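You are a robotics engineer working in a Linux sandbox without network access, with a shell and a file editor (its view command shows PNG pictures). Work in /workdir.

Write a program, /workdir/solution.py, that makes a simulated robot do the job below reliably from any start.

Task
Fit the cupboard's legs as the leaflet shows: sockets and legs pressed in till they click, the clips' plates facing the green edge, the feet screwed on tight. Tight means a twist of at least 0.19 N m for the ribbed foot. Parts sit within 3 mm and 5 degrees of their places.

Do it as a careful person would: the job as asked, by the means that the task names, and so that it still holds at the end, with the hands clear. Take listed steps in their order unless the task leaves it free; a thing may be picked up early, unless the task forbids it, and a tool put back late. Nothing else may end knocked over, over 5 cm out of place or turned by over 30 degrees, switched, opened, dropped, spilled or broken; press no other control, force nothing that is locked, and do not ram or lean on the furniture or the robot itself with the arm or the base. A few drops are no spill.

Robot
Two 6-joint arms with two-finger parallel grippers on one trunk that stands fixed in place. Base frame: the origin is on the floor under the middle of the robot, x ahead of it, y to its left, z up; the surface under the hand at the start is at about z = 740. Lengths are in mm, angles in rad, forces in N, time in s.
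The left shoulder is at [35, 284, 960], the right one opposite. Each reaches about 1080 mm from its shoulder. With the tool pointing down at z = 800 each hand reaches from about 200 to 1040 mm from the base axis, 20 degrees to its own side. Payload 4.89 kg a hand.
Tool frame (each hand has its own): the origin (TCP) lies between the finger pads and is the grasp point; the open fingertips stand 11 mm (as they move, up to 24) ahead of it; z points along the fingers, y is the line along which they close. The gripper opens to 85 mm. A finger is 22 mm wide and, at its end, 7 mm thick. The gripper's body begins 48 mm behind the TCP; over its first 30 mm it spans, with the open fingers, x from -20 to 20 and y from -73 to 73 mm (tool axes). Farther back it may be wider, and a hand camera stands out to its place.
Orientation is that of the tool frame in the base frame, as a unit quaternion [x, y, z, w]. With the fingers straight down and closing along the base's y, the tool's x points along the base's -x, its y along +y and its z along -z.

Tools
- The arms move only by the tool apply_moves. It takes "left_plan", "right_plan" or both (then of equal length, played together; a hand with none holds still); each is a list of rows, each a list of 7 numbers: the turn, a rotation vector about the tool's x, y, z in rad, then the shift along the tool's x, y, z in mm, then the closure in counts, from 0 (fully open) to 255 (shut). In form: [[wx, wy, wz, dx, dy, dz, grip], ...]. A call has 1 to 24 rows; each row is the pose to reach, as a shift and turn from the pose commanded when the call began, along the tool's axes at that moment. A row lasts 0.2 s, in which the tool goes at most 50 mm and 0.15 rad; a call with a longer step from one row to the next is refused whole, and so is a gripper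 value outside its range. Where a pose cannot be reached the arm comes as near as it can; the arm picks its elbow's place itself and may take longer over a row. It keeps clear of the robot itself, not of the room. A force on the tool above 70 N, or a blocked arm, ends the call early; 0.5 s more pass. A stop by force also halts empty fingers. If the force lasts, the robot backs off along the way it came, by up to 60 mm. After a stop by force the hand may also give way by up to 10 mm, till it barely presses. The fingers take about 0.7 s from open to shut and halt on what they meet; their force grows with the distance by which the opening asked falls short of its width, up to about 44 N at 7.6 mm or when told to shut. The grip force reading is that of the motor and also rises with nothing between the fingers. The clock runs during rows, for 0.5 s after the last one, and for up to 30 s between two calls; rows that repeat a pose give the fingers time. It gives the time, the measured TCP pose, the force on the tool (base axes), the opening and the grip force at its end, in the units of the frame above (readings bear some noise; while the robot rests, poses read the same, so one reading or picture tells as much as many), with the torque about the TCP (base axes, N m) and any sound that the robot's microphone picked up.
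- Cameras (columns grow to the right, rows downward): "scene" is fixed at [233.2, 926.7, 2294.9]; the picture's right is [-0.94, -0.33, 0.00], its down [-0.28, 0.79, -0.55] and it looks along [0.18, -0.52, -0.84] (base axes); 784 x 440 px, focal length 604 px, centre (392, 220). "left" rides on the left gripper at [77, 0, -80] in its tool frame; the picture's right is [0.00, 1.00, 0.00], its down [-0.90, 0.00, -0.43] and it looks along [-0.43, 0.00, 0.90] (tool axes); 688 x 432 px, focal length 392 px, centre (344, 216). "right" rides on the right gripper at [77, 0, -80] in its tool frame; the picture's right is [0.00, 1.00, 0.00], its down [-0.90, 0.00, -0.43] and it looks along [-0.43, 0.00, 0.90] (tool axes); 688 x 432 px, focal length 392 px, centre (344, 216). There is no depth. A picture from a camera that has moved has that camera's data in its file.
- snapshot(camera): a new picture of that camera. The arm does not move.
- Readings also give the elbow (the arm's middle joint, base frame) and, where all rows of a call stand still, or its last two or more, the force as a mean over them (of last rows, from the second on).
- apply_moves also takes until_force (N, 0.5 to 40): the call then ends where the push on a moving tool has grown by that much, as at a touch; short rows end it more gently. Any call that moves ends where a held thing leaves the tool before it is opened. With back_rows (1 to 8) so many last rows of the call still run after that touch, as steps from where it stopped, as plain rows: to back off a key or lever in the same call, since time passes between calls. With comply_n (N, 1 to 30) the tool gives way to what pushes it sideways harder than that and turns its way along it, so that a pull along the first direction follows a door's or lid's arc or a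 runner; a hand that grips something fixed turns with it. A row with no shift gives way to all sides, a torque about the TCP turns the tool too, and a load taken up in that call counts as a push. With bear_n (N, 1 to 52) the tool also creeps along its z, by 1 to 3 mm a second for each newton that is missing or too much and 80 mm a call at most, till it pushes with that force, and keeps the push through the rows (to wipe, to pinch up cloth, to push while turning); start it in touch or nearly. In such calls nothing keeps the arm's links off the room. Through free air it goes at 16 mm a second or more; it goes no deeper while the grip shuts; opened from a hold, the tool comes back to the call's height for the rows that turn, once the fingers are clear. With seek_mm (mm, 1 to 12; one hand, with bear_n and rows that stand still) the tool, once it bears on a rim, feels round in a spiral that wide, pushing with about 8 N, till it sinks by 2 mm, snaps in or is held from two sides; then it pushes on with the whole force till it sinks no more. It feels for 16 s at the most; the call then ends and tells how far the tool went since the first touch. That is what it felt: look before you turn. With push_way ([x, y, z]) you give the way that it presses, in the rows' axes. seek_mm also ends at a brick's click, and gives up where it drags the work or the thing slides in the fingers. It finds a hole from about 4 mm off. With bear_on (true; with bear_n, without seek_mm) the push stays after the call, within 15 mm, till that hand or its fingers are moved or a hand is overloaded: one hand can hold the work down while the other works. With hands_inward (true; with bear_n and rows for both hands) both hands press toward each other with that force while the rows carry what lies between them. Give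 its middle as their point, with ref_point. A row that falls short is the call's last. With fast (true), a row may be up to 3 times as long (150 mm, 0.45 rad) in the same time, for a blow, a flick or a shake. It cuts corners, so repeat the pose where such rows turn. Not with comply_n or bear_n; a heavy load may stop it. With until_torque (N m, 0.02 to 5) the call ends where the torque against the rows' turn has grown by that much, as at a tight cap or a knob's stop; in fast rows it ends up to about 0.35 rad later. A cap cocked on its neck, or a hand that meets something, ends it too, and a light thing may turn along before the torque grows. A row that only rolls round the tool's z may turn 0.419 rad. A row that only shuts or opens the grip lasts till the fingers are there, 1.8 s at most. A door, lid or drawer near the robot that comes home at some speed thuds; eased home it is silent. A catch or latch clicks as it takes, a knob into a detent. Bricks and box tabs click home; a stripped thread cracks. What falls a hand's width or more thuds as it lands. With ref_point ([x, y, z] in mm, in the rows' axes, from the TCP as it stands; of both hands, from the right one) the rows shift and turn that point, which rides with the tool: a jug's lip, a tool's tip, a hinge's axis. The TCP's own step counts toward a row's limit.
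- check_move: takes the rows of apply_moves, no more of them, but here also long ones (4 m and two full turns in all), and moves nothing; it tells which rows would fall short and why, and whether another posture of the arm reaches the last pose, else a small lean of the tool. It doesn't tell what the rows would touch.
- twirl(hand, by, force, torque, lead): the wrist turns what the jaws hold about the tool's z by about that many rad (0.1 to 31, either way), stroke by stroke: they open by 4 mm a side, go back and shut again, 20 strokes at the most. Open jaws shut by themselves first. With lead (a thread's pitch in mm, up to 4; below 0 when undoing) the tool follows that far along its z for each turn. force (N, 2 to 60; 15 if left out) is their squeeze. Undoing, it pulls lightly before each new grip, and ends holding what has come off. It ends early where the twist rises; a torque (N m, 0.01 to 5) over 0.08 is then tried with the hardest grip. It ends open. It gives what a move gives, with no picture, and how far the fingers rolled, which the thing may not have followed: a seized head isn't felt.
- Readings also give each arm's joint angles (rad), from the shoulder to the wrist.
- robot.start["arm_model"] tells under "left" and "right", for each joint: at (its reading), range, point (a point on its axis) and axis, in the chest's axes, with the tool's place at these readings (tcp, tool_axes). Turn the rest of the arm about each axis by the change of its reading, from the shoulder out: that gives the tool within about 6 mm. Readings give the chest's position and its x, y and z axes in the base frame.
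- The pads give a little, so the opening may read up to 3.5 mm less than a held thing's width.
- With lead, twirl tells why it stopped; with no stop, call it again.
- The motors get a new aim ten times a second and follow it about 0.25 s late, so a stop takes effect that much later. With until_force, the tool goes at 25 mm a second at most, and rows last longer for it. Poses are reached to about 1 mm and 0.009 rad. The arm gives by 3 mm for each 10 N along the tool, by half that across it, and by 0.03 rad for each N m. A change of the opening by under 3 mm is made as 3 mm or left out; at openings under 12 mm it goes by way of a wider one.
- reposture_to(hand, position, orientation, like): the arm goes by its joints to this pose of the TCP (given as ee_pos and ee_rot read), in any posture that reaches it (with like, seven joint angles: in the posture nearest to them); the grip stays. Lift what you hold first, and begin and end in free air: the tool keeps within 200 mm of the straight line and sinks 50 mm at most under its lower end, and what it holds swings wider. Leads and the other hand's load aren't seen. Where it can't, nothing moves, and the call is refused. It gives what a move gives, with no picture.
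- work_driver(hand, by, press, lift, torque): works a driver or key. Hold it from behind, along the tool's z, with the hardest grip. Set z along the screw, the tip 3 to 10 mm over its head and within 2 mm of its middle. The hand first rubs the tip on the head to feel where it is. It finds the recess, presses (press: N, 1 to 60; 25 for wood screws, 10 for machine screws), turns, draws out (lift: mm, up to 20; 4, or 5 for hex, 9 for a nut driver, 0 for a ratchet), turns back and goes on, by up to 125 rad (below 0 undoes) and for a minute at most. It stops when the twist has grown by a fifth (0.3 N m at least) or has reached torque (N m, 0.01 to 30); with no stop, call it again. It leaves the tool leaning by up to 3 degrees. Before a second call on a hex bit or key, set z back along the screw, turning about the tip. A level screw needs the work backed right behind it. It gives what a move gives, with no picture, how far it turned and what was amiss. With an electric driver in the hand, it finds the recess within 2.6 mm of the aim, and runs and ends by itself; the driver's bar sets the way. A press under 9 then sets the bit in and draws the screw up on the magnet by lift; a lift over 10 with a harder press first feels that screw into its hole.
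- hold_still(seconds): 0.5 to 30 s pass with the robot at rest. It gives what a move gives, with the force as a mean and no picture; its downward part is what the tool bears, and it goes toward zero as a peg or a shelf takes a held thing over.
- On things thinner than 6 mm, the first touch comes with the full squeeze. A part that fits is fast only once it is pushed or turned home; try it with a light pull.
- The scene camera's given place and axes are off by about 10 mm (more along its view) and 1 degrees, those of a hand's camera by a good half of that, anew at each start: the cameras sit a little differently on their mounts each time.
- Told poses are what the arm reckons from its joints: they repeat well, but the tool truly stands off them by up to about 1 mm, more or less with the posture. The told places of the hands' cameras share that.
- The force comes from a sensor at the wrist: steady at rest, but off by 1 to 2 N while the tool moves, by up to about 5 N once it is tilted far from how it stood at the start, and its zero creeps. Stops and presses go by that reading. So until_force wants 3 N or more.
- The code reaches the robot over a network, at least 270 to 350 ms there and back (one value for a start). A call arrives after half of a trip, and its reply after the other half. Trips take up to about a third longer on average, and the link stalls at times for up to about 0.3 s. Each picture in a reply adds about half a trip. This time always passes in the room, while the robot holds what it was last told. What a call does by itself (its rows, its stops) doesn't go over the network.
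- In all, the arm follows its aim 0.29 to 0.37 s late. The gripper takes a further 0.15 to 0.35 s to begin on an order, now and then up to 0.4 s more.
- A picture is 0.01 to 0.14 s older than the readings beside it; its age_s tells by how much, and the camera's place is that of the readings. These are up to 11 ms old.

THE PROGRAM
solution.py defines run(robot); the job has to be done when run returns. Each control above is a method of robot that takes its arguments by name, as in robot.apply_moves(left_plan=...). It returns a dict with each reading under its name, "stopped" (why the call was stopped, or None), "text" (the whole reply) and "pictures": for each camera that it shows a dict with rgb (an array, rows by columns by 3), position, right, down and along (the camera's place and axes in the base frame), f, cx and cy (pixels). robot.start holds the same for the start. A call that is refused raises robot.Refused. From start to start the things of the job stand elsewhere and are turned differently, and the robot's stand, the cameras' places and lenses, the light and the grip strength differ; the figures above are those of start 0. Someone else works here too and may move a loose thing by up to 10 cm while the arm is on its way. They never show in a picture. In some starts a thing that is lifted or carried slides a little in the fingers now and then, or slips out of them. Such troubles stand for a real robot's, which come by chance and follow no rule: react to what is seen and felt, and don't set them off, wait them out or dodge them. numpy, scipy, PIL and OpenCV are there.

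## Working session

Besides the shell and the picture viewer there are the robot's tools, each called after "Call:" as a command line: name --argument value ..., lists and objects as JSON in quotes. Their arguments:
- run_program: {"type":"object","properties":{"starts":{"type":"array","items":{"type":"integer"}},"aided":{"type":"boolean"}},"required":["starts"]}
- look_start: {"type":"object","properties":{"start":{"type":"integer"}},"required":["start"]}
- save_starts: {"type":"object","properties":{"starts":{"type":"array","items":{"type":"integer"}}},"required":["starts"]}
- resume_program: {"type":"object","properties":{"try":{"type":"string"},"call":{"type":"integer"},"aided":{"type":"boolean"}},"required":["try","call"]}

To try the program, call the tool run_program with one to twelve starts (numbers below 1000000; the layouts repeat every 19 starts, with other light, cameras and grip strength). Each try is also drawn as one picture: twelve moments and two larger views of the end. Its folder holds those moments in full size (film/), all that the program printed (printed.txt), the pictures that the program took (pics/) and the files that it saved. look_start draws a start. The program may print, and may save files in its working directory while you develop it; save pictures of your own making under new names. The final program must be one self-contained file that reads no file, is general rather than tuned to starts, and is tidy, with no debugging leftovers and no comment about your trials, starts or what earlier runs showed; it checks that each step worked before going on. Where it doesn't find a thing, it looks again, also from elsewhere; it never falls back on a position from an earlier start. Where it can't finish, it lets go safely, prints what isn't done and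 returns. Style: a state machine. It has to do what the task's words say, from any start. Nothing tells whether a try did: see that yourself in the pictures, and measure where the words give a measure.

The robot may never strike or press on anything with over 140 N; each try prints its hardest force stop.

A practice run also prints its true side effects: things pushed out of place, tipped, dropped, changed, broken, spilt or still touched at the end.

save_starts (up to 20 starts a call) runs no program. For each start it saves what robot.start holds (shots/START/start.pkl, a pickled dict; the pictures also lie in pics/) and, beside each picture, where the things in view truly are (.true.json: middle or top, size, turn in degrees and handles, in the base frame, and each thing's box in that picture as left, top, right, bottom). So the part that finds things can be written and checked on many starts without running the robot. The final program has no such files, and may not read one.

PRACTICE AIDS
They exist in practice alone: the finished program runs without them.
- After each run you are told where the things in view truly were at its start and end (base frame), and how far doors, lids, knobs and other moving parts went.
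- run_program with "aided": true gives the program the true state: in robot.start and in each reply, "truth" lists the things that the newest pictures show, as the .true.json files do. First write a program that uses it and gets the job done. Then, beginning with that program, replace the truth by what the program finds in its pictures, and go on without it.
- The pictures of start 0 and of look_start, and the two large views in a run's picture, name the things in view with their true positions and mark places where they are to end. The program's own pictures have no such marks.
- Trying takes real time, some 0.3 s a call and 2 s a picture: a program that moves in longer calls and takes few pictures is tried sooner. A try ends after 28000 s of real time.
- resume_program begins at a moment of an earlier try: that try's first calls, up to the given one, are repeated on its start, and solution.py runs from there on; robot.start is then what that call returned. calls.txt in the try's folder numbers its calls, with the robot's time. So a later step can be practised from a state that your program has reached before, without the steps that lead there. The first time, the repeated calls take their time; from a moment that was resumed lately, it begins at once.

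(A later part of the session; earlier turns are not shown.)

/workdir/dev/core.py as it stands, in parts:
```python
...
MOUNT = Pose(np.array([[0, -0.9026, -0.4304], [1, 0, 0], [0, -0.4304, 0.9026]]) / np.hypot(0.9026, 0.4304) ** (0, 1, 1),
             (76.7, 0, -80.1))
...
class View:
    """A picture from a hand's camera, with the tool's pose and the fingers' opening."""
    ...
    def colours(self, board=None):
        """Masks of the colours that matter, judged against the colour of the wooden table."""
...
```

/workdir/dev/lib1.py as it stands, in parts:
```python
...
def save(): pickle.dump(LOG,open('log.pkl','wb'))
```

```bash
        reading = self.call("apply_moves", **{self.side + "_plan": rows}, **options)
        miss = poses[-1].inv() @ self.pose
        self.on_course = (not reading["stopped"] and np.linalg.norm(miss.p) < 4 and np.linalg.norm(rotvec(miss.R)) < 0.025)
        self.aim = poses[-1] if self.on_course else self.pose
        return reading

    def follow(self, poses, opening=None):
        """Go through free air along the poses."""
        for first in range(0, len(poses), 24):
            reading = self.play(poses[first:first + 24], opening)
            if not self.on_course:
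                raise Setback(f"the {self.side} arm did not get where it was sent ({reading['stopped']})")

    def shift(self, goal, opening=None):
        self.follow(line(self.aim, goal), opening)

    def set_fingers(self, opening):
        return self.play([self.aim], opening)

    def look(self):
        """Take a picture; its camera pose also tells best where the tool stands."""
        view = View(self.robot.snapshot(camera=self.side)["pictures"][self.side], self.mount, self.gap)
        miss = self.aim.inv() @ view.tool
        self.aim = self.aim @ Pose(rot(0.5 * rotvec(miss.R)), 0.5 * miss.p)
        return view

    def viewpoint(self, target, distance, yaw, pitch):
        """The tool pose that has the target in the middle of the picture."""
        axes = tool_axes(yaw, pitch)
        return Pose(axes, target - axes @ self.mount(EZ * distance))


class Space:
    """What stands in the arms' way, and routes around it."""

    def __init__(self, things, floor):
        self.things, self.floor = things, floor

    def clearance(self, arm, poses, gap, load=None):
        """The least distance between the arm at these poses, with what it holds, and anything else."""
        own = hand_balls(gap)
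        if load is not None:
            own = np.vstack([own, np.c_[load, np.zeros(len(load))]])
        balls = np.array([np.c_[pose(own[:, :3]), own[:, 3]] for pose in poses]).reshape(-1, 4)
        balls = np.vstack([balls, arm.posture(poses)[2].reshape(-1, 4)])
        least = min((balls[:, 2] - balls[:, 3]).min() - self.floor, (arm.sign * balls[:, 1] - balls[:, 3]).min() + 380)
        for shape, pose in self.things:
            near = balls[np.linalg.norm(balls[:, :3] - pose(shape.middle), axis=1) - balls[:, 3] < shape.size + 40]
            if len(near):
                least = min(least, (shape.distance(pose.inv()(near[:, :3])) - near[:, 3]).min())
        return min(least, 40)

    def route(self, arm, start, goal, gap, load=None):
        """Poses that take the tool up, across and down to the goal clear of everything, or None."""
        ends = [self.clearance(arm, [pose], gap, load) for pose in (start, goal)]
        turn = heading(goal.R[:, 1]) - heading(start.R[:, 1])
        spins = [wrap(turn), wrap(turn) - np.copysign(2 * np.pi, wrap(turn))]
        homeward = [unit((arm.base - pose.p) * (1, 1, 0)) for pose in (start, goal)]
        top = max(start.p[2], goal.p[2])
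        for back, lift in sorted(itertools.product((0, 80, 160, 240), (0, 35, 70, 110, 160, 230)), key=sum):
            over = [Pose(pose.R, (*(pose.p + back * way)[:2], top + lift)) for pose, way in zip((start, goal), homeward)]
            for spin in spins:
                legs = [(start, over[0], 0.0), (*over, spin), (over[1], goal, 0.0)]
                legs = [leg for leg in legs if leg[0] is over[0] or np.linalg.norm(leg[0].p - leg[1].p) > 1]
                poses = [pose for leg in legs for pose in line(*leg)]
                needs = [min(18, 18 if leg[0] is over[0] else ends[leg[0] is not start] - 1) for leg in legs]
                if arm.reaches(poses) and all(self.clearance(arm, line(*leg, shift=15), gap, load) >= need
                                              for leg, need in zip(legs, needs)):
                    return poses
        return None

EOF
cat > dev/build.sh <<'EOF'
#!/bin/bash
# build.sh extra-files... : library + extras -> solution.py ; library alone -> dev/core.py
cd /workdir
cat src/[1-8]*.py > dev/core.py
cat dev/core.py "$@" > solution.py
python3 -c "import ast;ast.parse(open('solution.py').read())"
EOF
chmod +x dev/build.sh
cat > dev/exp1.py <<'EOF'

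import pickle
def run(robot):
    arms=[Arm(robot,s) for s in ('left','right')]
    LOG=[]
    snap=robot.snapshot
    def look(arm,tag):
        r=snap(camera=arm.side); LOG.append(dict(tag=tag,side=arm.side,pic=r['pictures'][arm.side],gap=arm.gap,truth=r.get('truth')))
        return View(r['pictures'][arm.side],arm.mount,arm.gap)
    space=Space([],TABLE_Z+60)
    def go(arm,goal):
        poses=space.route(arm,arm.aim,goal,OPEN)
        if poses is None: print('no route',goal.p); return False
        arm.follow(poses); return True
    park=lambda a: Pose(tool_axes(a.sign*.4),(450,a.sign*570,1080))
    go(arms[1],park(arms[1]))
    truth=None
    for arm in arms:
        s=arm.sign; views=[]
        for t,yaw in (((620,s*60,740),0),((620,s*380,740),0),((900,s*330,740),0),((900,s*30,740),-s*.4)):
            go(arm,arm.viewpoint(np.array(t,float),490,yaw,-.25)); views.append(look(arm,'survey'))
        board=find_board([views[0],views[3]],758); print('board',board.p,board.yaw)
        leaf=find_leaflet(views,board); print('leaflet',leaf.p,leaf.yaw)
        space=Space([(LEAFLET,leaf)],TABLE_Z+40)
        cal=[views[0]]
        for d,yaw,pit in ((330,0,.15),(300,1.2,-.3),(300,-1.3,.15),(300,-2.3,-.45)):
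            if go(arm,arm.viewpoint(board.p,d,s*yaw,pit)): cal.append(look(arm,'cal'))
        arm.mount,board=calibrate(cal,board); print('cal',board.p,board.yaw,(MOUNT.inv()@arm.mount).p)
        things={(t['name'],tuple(t['centre'])) for e in LOG for t in e['truth']}
        for name,c in sorted(things):
            if name in('leaflet','cupboard base') or s*(c[1]-board.p[1])<0: continue
            c=np.array(c,float); az=heading(c-arm.base)
            for yaw,pit in ((az+np.random.uniform(-2,2),np.random.choice([0,0,-.3,-.7])),(az,0),(az,.3)):
                goal=arm.viewpoint(c,190,yaw,pit)
                if arm.reaches([goal]) and space.clearance(arm,[goal],OPEN)>15 and go(arm,goal): look(arm,'close'); break
        go(arm,park(arm))
    pickle.dump(LOG,open('log.pkl','wb'))
EOF
dev/build.sh dev/exp1.py; python3 - <<'EOF'
import sys; sys.path.insert(0,'/workdir/dev')
from core import *
import pickle,time,json
class Rb: pass
rb=Rb(); rb.start=pickle.load(open('/workdir/shots/10/start.pkl','rb'))
for s in('left','right'):
    a=Arm(rb,s); print(a.base,a.flange,a.offset,a.knuckle,a.upper,a.fore,a.posture([a.pose])[:2],rb.start[s+'_joint angles'], a.posture([a.pose])[2][0,[2,-1]].round(),rb.start[s+'_elbow'])
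print(MOUNT.R@MOUNT.R.T)
L=pickle.load(open('/workdir/runs/005_start10/log.pkl','rb'))
V=[View(e['pic'],MOUNT,e['read'][e['side']+'_finger_gap']) for e in L]
t=time.time(); b=find_board([V[4]],758); print(b.p,b.yaw,time.time()-t)
t=time.time(); m,b=calibrate(V[4:9],b); print(b.p,b.yaw,(MOUNT.inv()@m).p,time.time()-t)
for v in V: v.mount=m
t=time.time(); lf=find_leaflet([V[4],V[5],V[12]],b); print(lf.p,lf.yaw,time.time()-t)
from PIL import Image
tiles=[]
for i in (4,12,5,37,40,41):
    v=V[i]; im=v.rgb.copy()
    for sh,ps in ((BOARD,b),(LEAFLET,lf)):
        for u in v.visible_edges(sh,ps)[1]: im[int(round(u[1])),int(round(u[0]))]=(255,0,0)
    cv2.drawContours(im,cv2.findContours(v.mask(v.fingers,v.tool).astype(np.uint8),cv2.RETR_LIST,cv2.CHAIN_APPROX_SIMPLE)[0],-1,(0,255,0),1)
    tiles.append(im)
Image.fromarray(np.vstack([np.hstack(tiles[i:i+2]) for i in (0,2,4)])).save('/workdir/tmp/m.png')
EOF
```

```text
[ 60.168 419.976 960.1  ] 242.12262000361923 -134.0015988811982 99.95106854760006 425.0669760168266 392.01591603408605 (array([202.77009225]), array([0.09001576])) [0.089, 0.407, 0.0, 1.442, 1.85, 1.571, 0.089] [[ 605.  391. 1243.   48.]
 [ 374.  392. 1309.   48.]] [227.0, 398.0, 1350.1]
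[  59.832 -420.024  960.1  ] 242.0638399942143 134.01590827555557 100.00293853140923 424.9855794578047 391.9537255914347 (array([158.28859742]), array([-0.09213482])) [0.091, -0.068, 0.0, 1.801, 1.733, 1.571, 0.091] [[ 418. -408. 1321.   48.]
 [ 181. -409. 1359.   48.]] [30.9, -415.9, 1384.1]
[[1.00000000e+00 0.00000000e+00 1.59268208e-18]
 [0.00000000e+00 1.00000000e+00 0.00000000e+00]
 [1.59268208e-18 0.00000000e+00 1.00000000e+00]]
[628. -16. 758.] -1.569223075088343 0.1752464771270752
[629.09098846 -20.28078853 758.39845936] -1.5726598447547488 [-1.4072931   1.76772946 -4.54769817] 0.11596822738647461
[899.09098846 -48.         740.39845936] -1.4527432383419037 0.219071626663208
```

View /workdir/tmp/m.png

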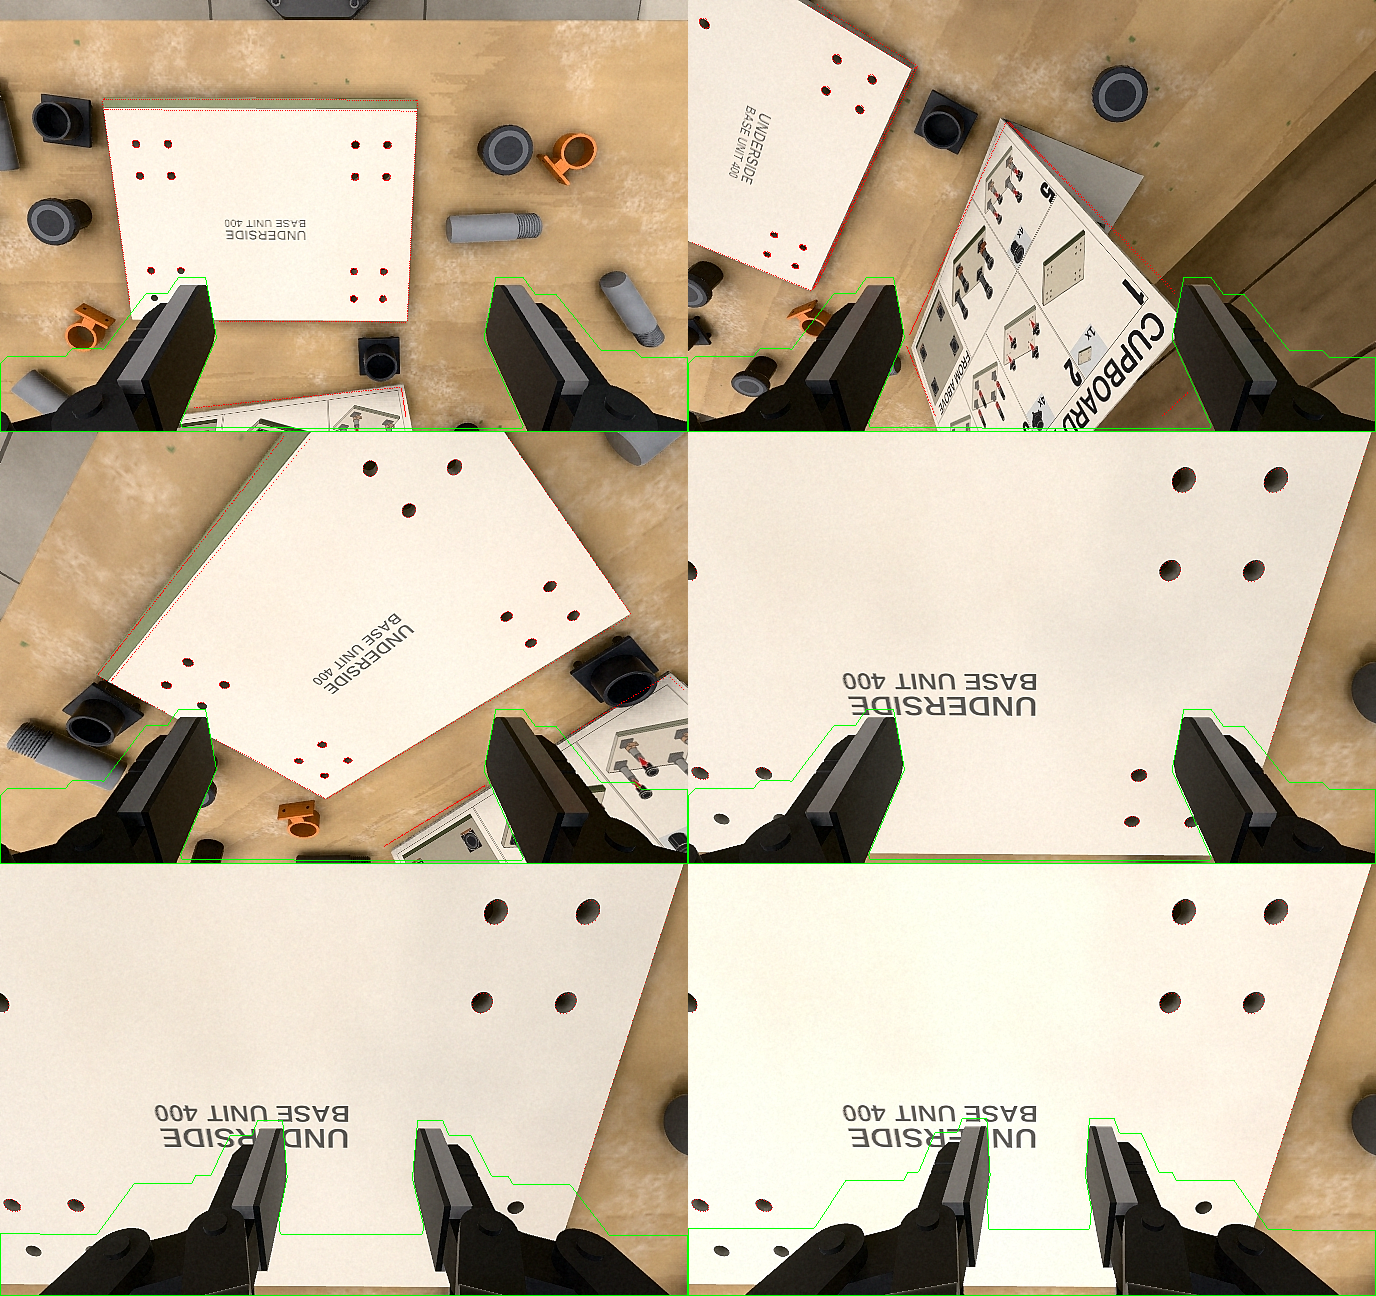

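Call:
run_program --starts '[4,8,12,18,1]' --aided true

```text
start 4: the program ran to its end; ended at 136 s after 59 calls; force stops 0; side effects: none; picture: runs/006_start4/film.png
truly, at the start (base frame, mm): cupboard base middle [681.0, 0.0, 749.0], turned -90.0 degrees; orange plinth clip middle [606.0, 315.0, 750.0], turned 132.0 degrees; orange plinth clip middle [848.0, -259.0, 750.0], turned -55.0 degrees; leg socket middle [487.0, 283.0, 759.0], turned 167.0 degrees; grey leg middle [874.0, 120.0, 757.0], turned 54.0 degrees; ribbed foot middle [1025.0, 289.0, 763.0], turned -76.0 degrees; leg socket middle [543.0, -240.0, 759.0], turned -129.0 degrees; grey leg middle [659.0, -307.0, 757.0], turned -41.0 degrees; ribbed foot middle [637.0, -464.0, 763.0], turned -126.0 degrees; leg socket middle [567.0, 420.0, 759.0], turned 6.0 degrees; grey leg middle [813.0, 419.0, 757.0], turned -167.0 degrees; ribbed foot middle [706.0, 269.0, 763.0], turned -89.0 degrees; leg socket middle [534.0, -476.0, 759.0], turned 168.0 degrees; grey leg middle [785.0, -364.0, 757.0], turned -56.0 degrees; ribbed foot middle [502.0, -337.0, 763.0], turned 49.0 degrees
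truly, at the end (base frame, mm): cupboard base middle [681.0, 0.0, 749.0], turned -90.0 degrees; orange plinth clip middle [606.0, 315.0, 750.0], turned 132.0 degrees; orange plinth clip middle [848.0, -259.0, 750.0], turned -55.0 degrees; leg socket middle [487.0, 283.0, 759.0], turned 167.0 degrees; grey leg middle [874.0, 120.0, 757.0], turned 54.0 degrees; ribbed foot middle [1025.0, 289.0, 763.0], turned -76.0 degrees; leg socket middle [543.0, -240.0, 759.0], turned -129.0 degrees; grey leg middle [659.0, -307.0, 757.0], turned -41.0 degrees; ribbed foot middle [637.0, -464.0, 763.0], turned -126.0 degrees; leg socket middle [567.0, 420.0, 759.0], turned 6.0 degrees; grey leg middle [813.0, 419.0, 757.0], turned -167.0 degrees; ribbed foot middle [706.0, 269.0, 763.0], turned -89.0 degrees; leg socket middle [534.0, -476.0, 759.0], turned 168.0 degrees; grey leg middle [785.0, -364.0, 757.0], turned -56.0 degrees; ribbed foot middle [502.0, -337.0, 763.0], turned 49.0 degrees
no route [ 859.57583151  330.         1124.13211342]
no route [ 862.76687519   45.74191268 1124.13211342]
board [682.  -2. 758.] 1.5825564084216766
leaflet [948. 380. 740.] -1.5707963267948963
cal [ 6.92521379e+02 -6.46861162e-01  7.59015129e+02] 1.5703947931749178 [-1.87795271 -0.77877391  4.64682082]
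no route [ 859.57583151 -330.         1124.13211342]
no route [ 862.76687519  -45.74191268 1124.13211342]
board [684. -12. 758.] -1.5758897417550097
leaflet [ 946. -380.  740.] -1.5707963267948963
cal [ 6.91519324e+02 -6.27419465e-01  7.57930786e+02] -1.5699812800358475 [2.679197   2.03832555 5.28183689]

start 8: the program ran to its end; ended at 124 s after 60 calls; force stops 0; side effects: none; picture: runs/006_start8/film.png
truly, at the start (base frame, mm): cupboard base middle [731.0, 0.0, 749.0], turned -90.0 degrees; orange plinth clip middle [958.0, 281.0, 750.0], turned -79.0 degrees; orange plinth clip middle [708.0, -278.0, 750.0], turned -44.0 degrees; leg socket middle [640.0, 255.0, 759.0], turned -103.0 degrees; grey leg middle [719.0, 424.0, 757.0], turned 126.0 degrees; ribbed foot middle [814.0, 308.0, 763.0], turned -14.0 degrees; leg socket middle [536.0, 14.0, 759.0], turned 120.0 degrees; grey leg middle [913.0, -122.0, 757.0], turned 95.0 degrees; ribbed foot middle [641.0, -419.0, 763.0], turned 69.0 degrees; leg socket middle [936.0, 381.0, 759.0], turned -30.0 degrees; grey leg middle [853.0, 222.0, 757.0], turned -15.0 degrees; ribbed foot middle [560.0, 363.0, 763.0], turned -54.0 degrees; leg socket middle [905.0, -253.0, 759.0], turned -152.0 degrees; grey leg middle [847.0, -415.0, 757.0], turned 80.0 degrees; ribbed foot middle [1018.0, -289.0, 763.0], turned -35.0 degrees
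truly, at the end (base frame, mm): cupboard base middle [731.0, 0.0, 749.0], turned -90.0 degrees; orange plinth clip middle [958.0, 281.0, 750.0], turned -79.0 degrees; orange plinth clip middle [708.0, -278.0, 750.0], turned -44.0 degrees; leg socket middle [640.0, 255.0, 759.0], turned -103.0 degrees; grey leg middle [719.0, 424.0, 757.0], turned 126.0 degrees; ribbed foot middle [814.0, 308.0, 763.0], turned -14.0 degrees; leg socket middle [536.0, 14.0, 759.0], turned 120.0 degrees; ribbed foot middle [641.0, -419.0, 763.0], turned 69.0 degrees; leg socket middle [936.0, 381.0, 759.0], turned -30.0 degrees; grey leg middle [853.0, 222.0, 757.0], turned -15.0 degrees; leg socket middle [905.0, -253.0, 759.0], turned -152.0 degrees; grey leg middle [847.0, -415.0, 757.0], turned 80.0 degrees; ribbed foot middle [1018.0, -289.0, 763.0], turned -35.0 degrees
no route [ 859.57583151  330.         1124.13211342]
no route [ 862.76687519   45.74191268 1124.13211342]
board [734.  -2. 758.] -1.569223075088343
leaflet [954. 378. 740.] -1.5707963267948963
cal [ 7.43266880e+02 -7.39554998e-01  7.59242107e+02] -1.5703456810121408 [-1.64395509  3.31477052 -2.34539597]
no route [ 859.57583151 -330.         1124.13211342]
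no route [ 862.76687519  -45.74191268 1124.13211342]
board [736.   4. 758.] -1.5692230750883438
leaflet [ 948. -384.  740.] -1.5707963267948963
cal [ 7.42287271e+02 -6.98290748e-01  7.57463511e+02] -1.571049093909739 [-2.61324221  0.19877471  2.80966854]

start 12: the program crashed; ended at 29 s after 15 calls; force stops 0; side effects: none; picture: runs/006_start12/film.png
truly, at the start (base frame, mm): cupboard base middle [706.0, 13.0, 749.0], turned -90.0 degrees; orange plinth clip middle [659.0, 474.0, 750.0], turned 163.0 degrees; orange plinth clip middle [611.0, -346.0, 750.0], turned 36.0 degrees; leg socket middle [497.0, 53.0, 759.0], turned 29.0 degrees; grey leg middle [805.0, 282.0, 757.0], turned -138.0 degrees; ribbed foot middle [655.0, 376.0, 763.0], turned -82.0 degrees; leg socket middle [1024.0, -341.0, 759.0], turned -119.0 degrees; grey leg middle [719.0, -262.0, 757.0], turned 34.0 degrees; ribbed foot middle [842.0, -244.0, 763.0], turned -56.0 degrees; leg socket middle [589.0, 267.0, 759.0], turned 88.0 degrees; grey leg middle [947.0, 272.0, 757.0], turned -117.0 degrees; ribbed foot middle [763.0, 448.0, 763.0], turned 149.0 degrees; leg socket middle [531.0, -254.0, 759.0], turned 69.0 degrees; grey leg middle [941.0, -357.0, 757.0], turned -55.0 degrees; ribbed foot middle [545.0, -449.0, 763.0], turned 90.0 degrees
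truly, at the end (base frame, mm): cupboard base middle [706.0, 13.0, 749.0], turned -90.0 degrees; orange plinth clip middle [659.0, 474.0, 750.0], turned 163.0 degrees; orange plinth clip middle [611.0, -346.0, 750.0], turned 36.0 degrees; leg socket middle [497.0, 53.0, 759.0], turned 29.0 degrees; grey leg middle [805.0, 282.0, 757.0], turned -138.0 degrees; ribbed foot middle [655.0, 376.0, 763.0], turned -82.0 degrees; leg socket middle [1024.0, -341.0, 759.0], turned -119.0 degrees; grey leg middle [719.0, -262.0, 757.0], turned 34.0 degrees; ribbed foot middle [842.0, -244.0, 763.0], turned -56.0 degrees; leg socket middle [589.0, 267.0, 759.0], turned 88.0 degrees; grey leg middle [947.0, 272.0, 757.0], turned -117.0 degrees; leg socket middle [531.0, -254.0, 759.0], turned 69.0 degrees; grey leg middle [941.0, -357.0, 757.0], turned -55.0 degrees; ribbed foot middle [545.0, -449.0, 763.0], turned 90.0 degrees; leaflet middle [1059.0, -36.0, 873.0], turned -74.0 degrees
no route [ 859.57583151  330.         1124.13211342]
no route [ 862.76687519   45.74191268 1124.13211342]
board [700.  16. 758.] 1.5625564084216765
leaflet [948. 382. 740.] -1.5774629934615632
Traceback (most recent call last):
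  File "solution.py", line 837, in run
    arm.mount,board=calibrate(cal,board); print('cal',board.p,board.yaw,(MOUNT.inv()@arm.mount).p)
    ^^^^^^^^^^^^^^^
TypeError: cannot unpack non-iterable NoneType object

start 18: the program ran to its end; ended at 129 s after 59 calls; force stops 0; side effects: none; picture: runs/006_start18/film.png
truly, at the start (base frame, mm): cupboard base middle [690.0, -4.0, 749.0], turned 170.0 degrees; orange plinth clip middle [860.0, 285.0, 750.0], turned -102.0 degrees; orange plinth clip middle [897.0, -292.0, 750.0], turned -72.0 degrees; leg socket middle [498.0, 224.0, 759.0], turned -157.0 degrees; grey leg middle [741.0, 260.0, 757.0], turned 59.0 degrees; ribbed foot middle [715.0, 407.0, 763.0], turned 85.0 degrees; leg socket middle [553.0, -440.0, 759.0], turned 119.0 degrees; grey leg middle [744.0, -353.0, 757.0], turned -45.0 degrees; ribbed foot middle [482.0, -333.0, 763.0], turned -52.0 degrees; leg socket middle [950.0, 321.0, 759.0], turned 106.0 degrees; grey leg middle [581.0, 295.0, 757.0], turned -79.0 degrees; ribbed foot middle [649.0, 262.0, 763.0], turned -173.0 degrees; leg socket middle [580.0, -291.0, 759.0], turned 43.0 degrees; grey leg middle [847.0, -221.0, 757.0], turned -33.0 degrees; ribbed foot middle [1005.0, -241.0, 763.0], turned -43.0 degrees
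truly, at the end (base frame, mm): cupboard base middle [690.0, -4.0, 749.0], turned 170.0 degrees; orange plinth clip middle [860.0, 285.0, 750.0], turned -102.0 degrees; orange plinth clip middle [897.0, -292.0, 750.0], turned -72.0 degrees; leg socket middle [498.0, 224.0, 759.0], turned -157.0 degrees; grey leg middle [741.0, 260.0, 757.0], turned 59.0 degrees; ribbed foot middle [715.0, 407.0, 763.0], turned 85.0 degrees; leg socket middle [553.0, -440.0, 759.0], turned 119.0 degrees; grey leg middle [744.0, -353.0, 757.0], turned -45.0 degrees; ribbed foot middle [482.0, -333.0, 763.0], turned -52.0 degrees; grey leg middle [581.0, 295.0, 757.0], turned -79.0 degrees; ribbed foot middle [649.0, 262.0, 763.0], turned -173.0 degrees; leg socket middle [580.0, -291.0, 759.0], turned 43.0 degrees; grey leg middle [847.0, -221.0, 757.0], turned -33.0 degrees; ribbed foot middle [1005.0, -241.0, 763.0], turned -43.0 degrees
no route [ 859.57583151  330.         1124.13211342]
no route [ 862.76687519   45.74191268 1124.13211342]
board [692. -16. 758.] 2.9788198100171406
leaflet [926. 334. 740.] -1.50412966012823
cal [689.74428085 -13.76921921 759.04780209] 2.979268606258536 [ 2.48426154  4.09179125 -3.50770889]
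no route [ 859.57583151 -330.         1124.13211342]
no route [ 862.76687519  -45.74191268 1124.13211342]
board [688. -16. 758.] 2.97881981001714
leaflet [ 924. -332.  740.] -1.6374629934615634
cal [689.01194359 -14.44059697 757.86419792] 2.9733012433200905 [-1.49331881 -1.93670286 -3.64106344]

start 1: the program ran to its end; ended at 132 s after 60 calls; force stops 0; side effects: none; picture: runs/006_start1/film.png
truly, at the start (base frame, mm): cupboard base middle [631.0, 50.0, 749.0], turned -90.0 degrees; orange plinth clip middle [759.0, 289.0, 750.0], turned 133.0 degrees; orange plinth clip middle [821.0, -125.0, 750.0], turned 144.0 degrees; leg socket middle [581.0, 349.0, 759.0], turned 39.0 degrees; grey leg middle [770.0, 389.0, 757.0], turned -167.0 degrees; ribbed foot middle [666.0, 293.0, 763.0], turned -91.0 degrees; leg socket middle [440.0, -267.0, 759.0], turned -174.0 degrees; grey leg middle [912.0, -235.0, 757.0], turned 75.0 degrees; ribbed foot middle [546.0, -245.0, 763.0], turned 164.0 degrees; leg socket middle [493.0, 296.0, 759.0], turned -87.0 degrees; grey leg middle [830.0, 239.0, 757.0], turned -96.0 degrees; ribbed foot middle [595.0, 458.0, 763.0], turned -169.0 degrees; leg socket middle [789.0, -211.0, 759.0], turned 171.0 degrees; grey leg middle [651.0, -282.0, 757.0], turned -109.0 degrees; ribbed foot middle [434.0, -82.0, 763.0], turned 39.0 degrees
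truly, at the end (base frame, mm): cupboard base middle [631.0, 50.0, 749.0], turned -90.0 degrees; orange plinth clip middle [759.0, 289.0, 750.0], turned 133.0 degrees; orange plinth clip middle [821.0, -125.0, 750.0], turned 144.0 degrees; leg socket middle [581.0, 349.0, 759.0], turned 39.0 degrees; grey leg middle [770.0, 389.0, 757.0], turned -167.0 degrees; ribbed foot middle [666.0, 293.0, 763.0], turned -91.0 degrees; leg socket middle [440.0, -267.0, 759.0], turned -174.0 degrees; grey leg middle [912.0, -235.0, 757.0], turned 75.0 degrees; ribbed foot middle [546.0, -245.0, 763.0], turned 164.0 degrees; leg socket middle [493.0, 296.0, 759.0], turned -87.0 degrees; grey leg middle [830.0, 239.0, 757.0], turned -96.0 degrees; ribbed foot middle [595.0, 458.0, 763.0], turned -169.0 degrees; leg socket middle [789.0, -211.0, 759.0], turned 171.0 degrees; grey leg middle [651.0, -282.0, 757.0], turned -109.0 degrees; ribbed foot middle [434.0, -82.0, 763.0], turned 39.0 degrees
no route [ 859.57583151  330.         1124.13211342]
no route [ 862.76687519   45.74191268 1124.13211342]
board [640.  44. 758.] -1.5825564084216766
leaflet [948. 378. 740.] -1.5707963267948963
cal [641.93238035  50.38374614 758.68536926] -1.575260762272585 [ 5.63784948 -2.41584875 -0.47326671]
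no route [ 859.57583151 -330.         1124.13211342]
no route [ 862.76687519  -45.74191268 1124.13211342]
board [644.  60. 758.] -1.5758897417550097
leaflet [ 950. -378.  740.] -1.5707963267948963
cal [642.57179284  50.83450223 757.80661547] -1.5739391625698056 [ 0.09042451 -3.89347942  5.78397957]
```

```bash
cd /workdir; cat > dev/masks.py <<'EOF'
import sys; sys.path.insert(0,'/workdir/dev')
from core import *
import pickle
from PIL import Image
tiles=[]
def mk(v,b=None):
    m=v.colours(b); o=np.full(v.rgb.shape,(150,120,80),np.uint8)
    for k,c in (('paper',(255,255,255)),('grey',(0,0,255)),('green',(0,255,0)),('orange',(255,0,0)),('unseen',(0,0,0))): o[m[k]]=c
    return cv2.resize(np.hstack([v.rgb,o]),None,fx=.62,fy=.62,interpolation=cv2.INTER_AREA)
if __name__=='__main__':
  for s,side,k in ((4,'left',0),(4,'right',1),(8,'left',0),(8,'right',1),(12,'left',0),(18,'right',0),(1,'left',1),(1,'right',0)):
    if s==12:
        import json,glob
        f=sorted(glob.glob('runs/006_start12/pics/*_left.png'))[1]; p=json.load(open(f[:-3]+'json')); p['rgb']=np.array(Image.open(f).convert('RGB'))
    else: p=[e for e in pickle.load(open(f'runs/006_start{s}/log.pkl','rb')) if e['side']==side][k]['pic']
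    tiles.append(mk(View(p,MOUNT,85)))
  Image.fromarray(np.vstack([np.hstack(tiles[i:i+2]) for i in (0,2,4,6)])).save('/workdir/tmp/m.png')
EOF
python3 dev/masks.py
```

```text
(no output)
```

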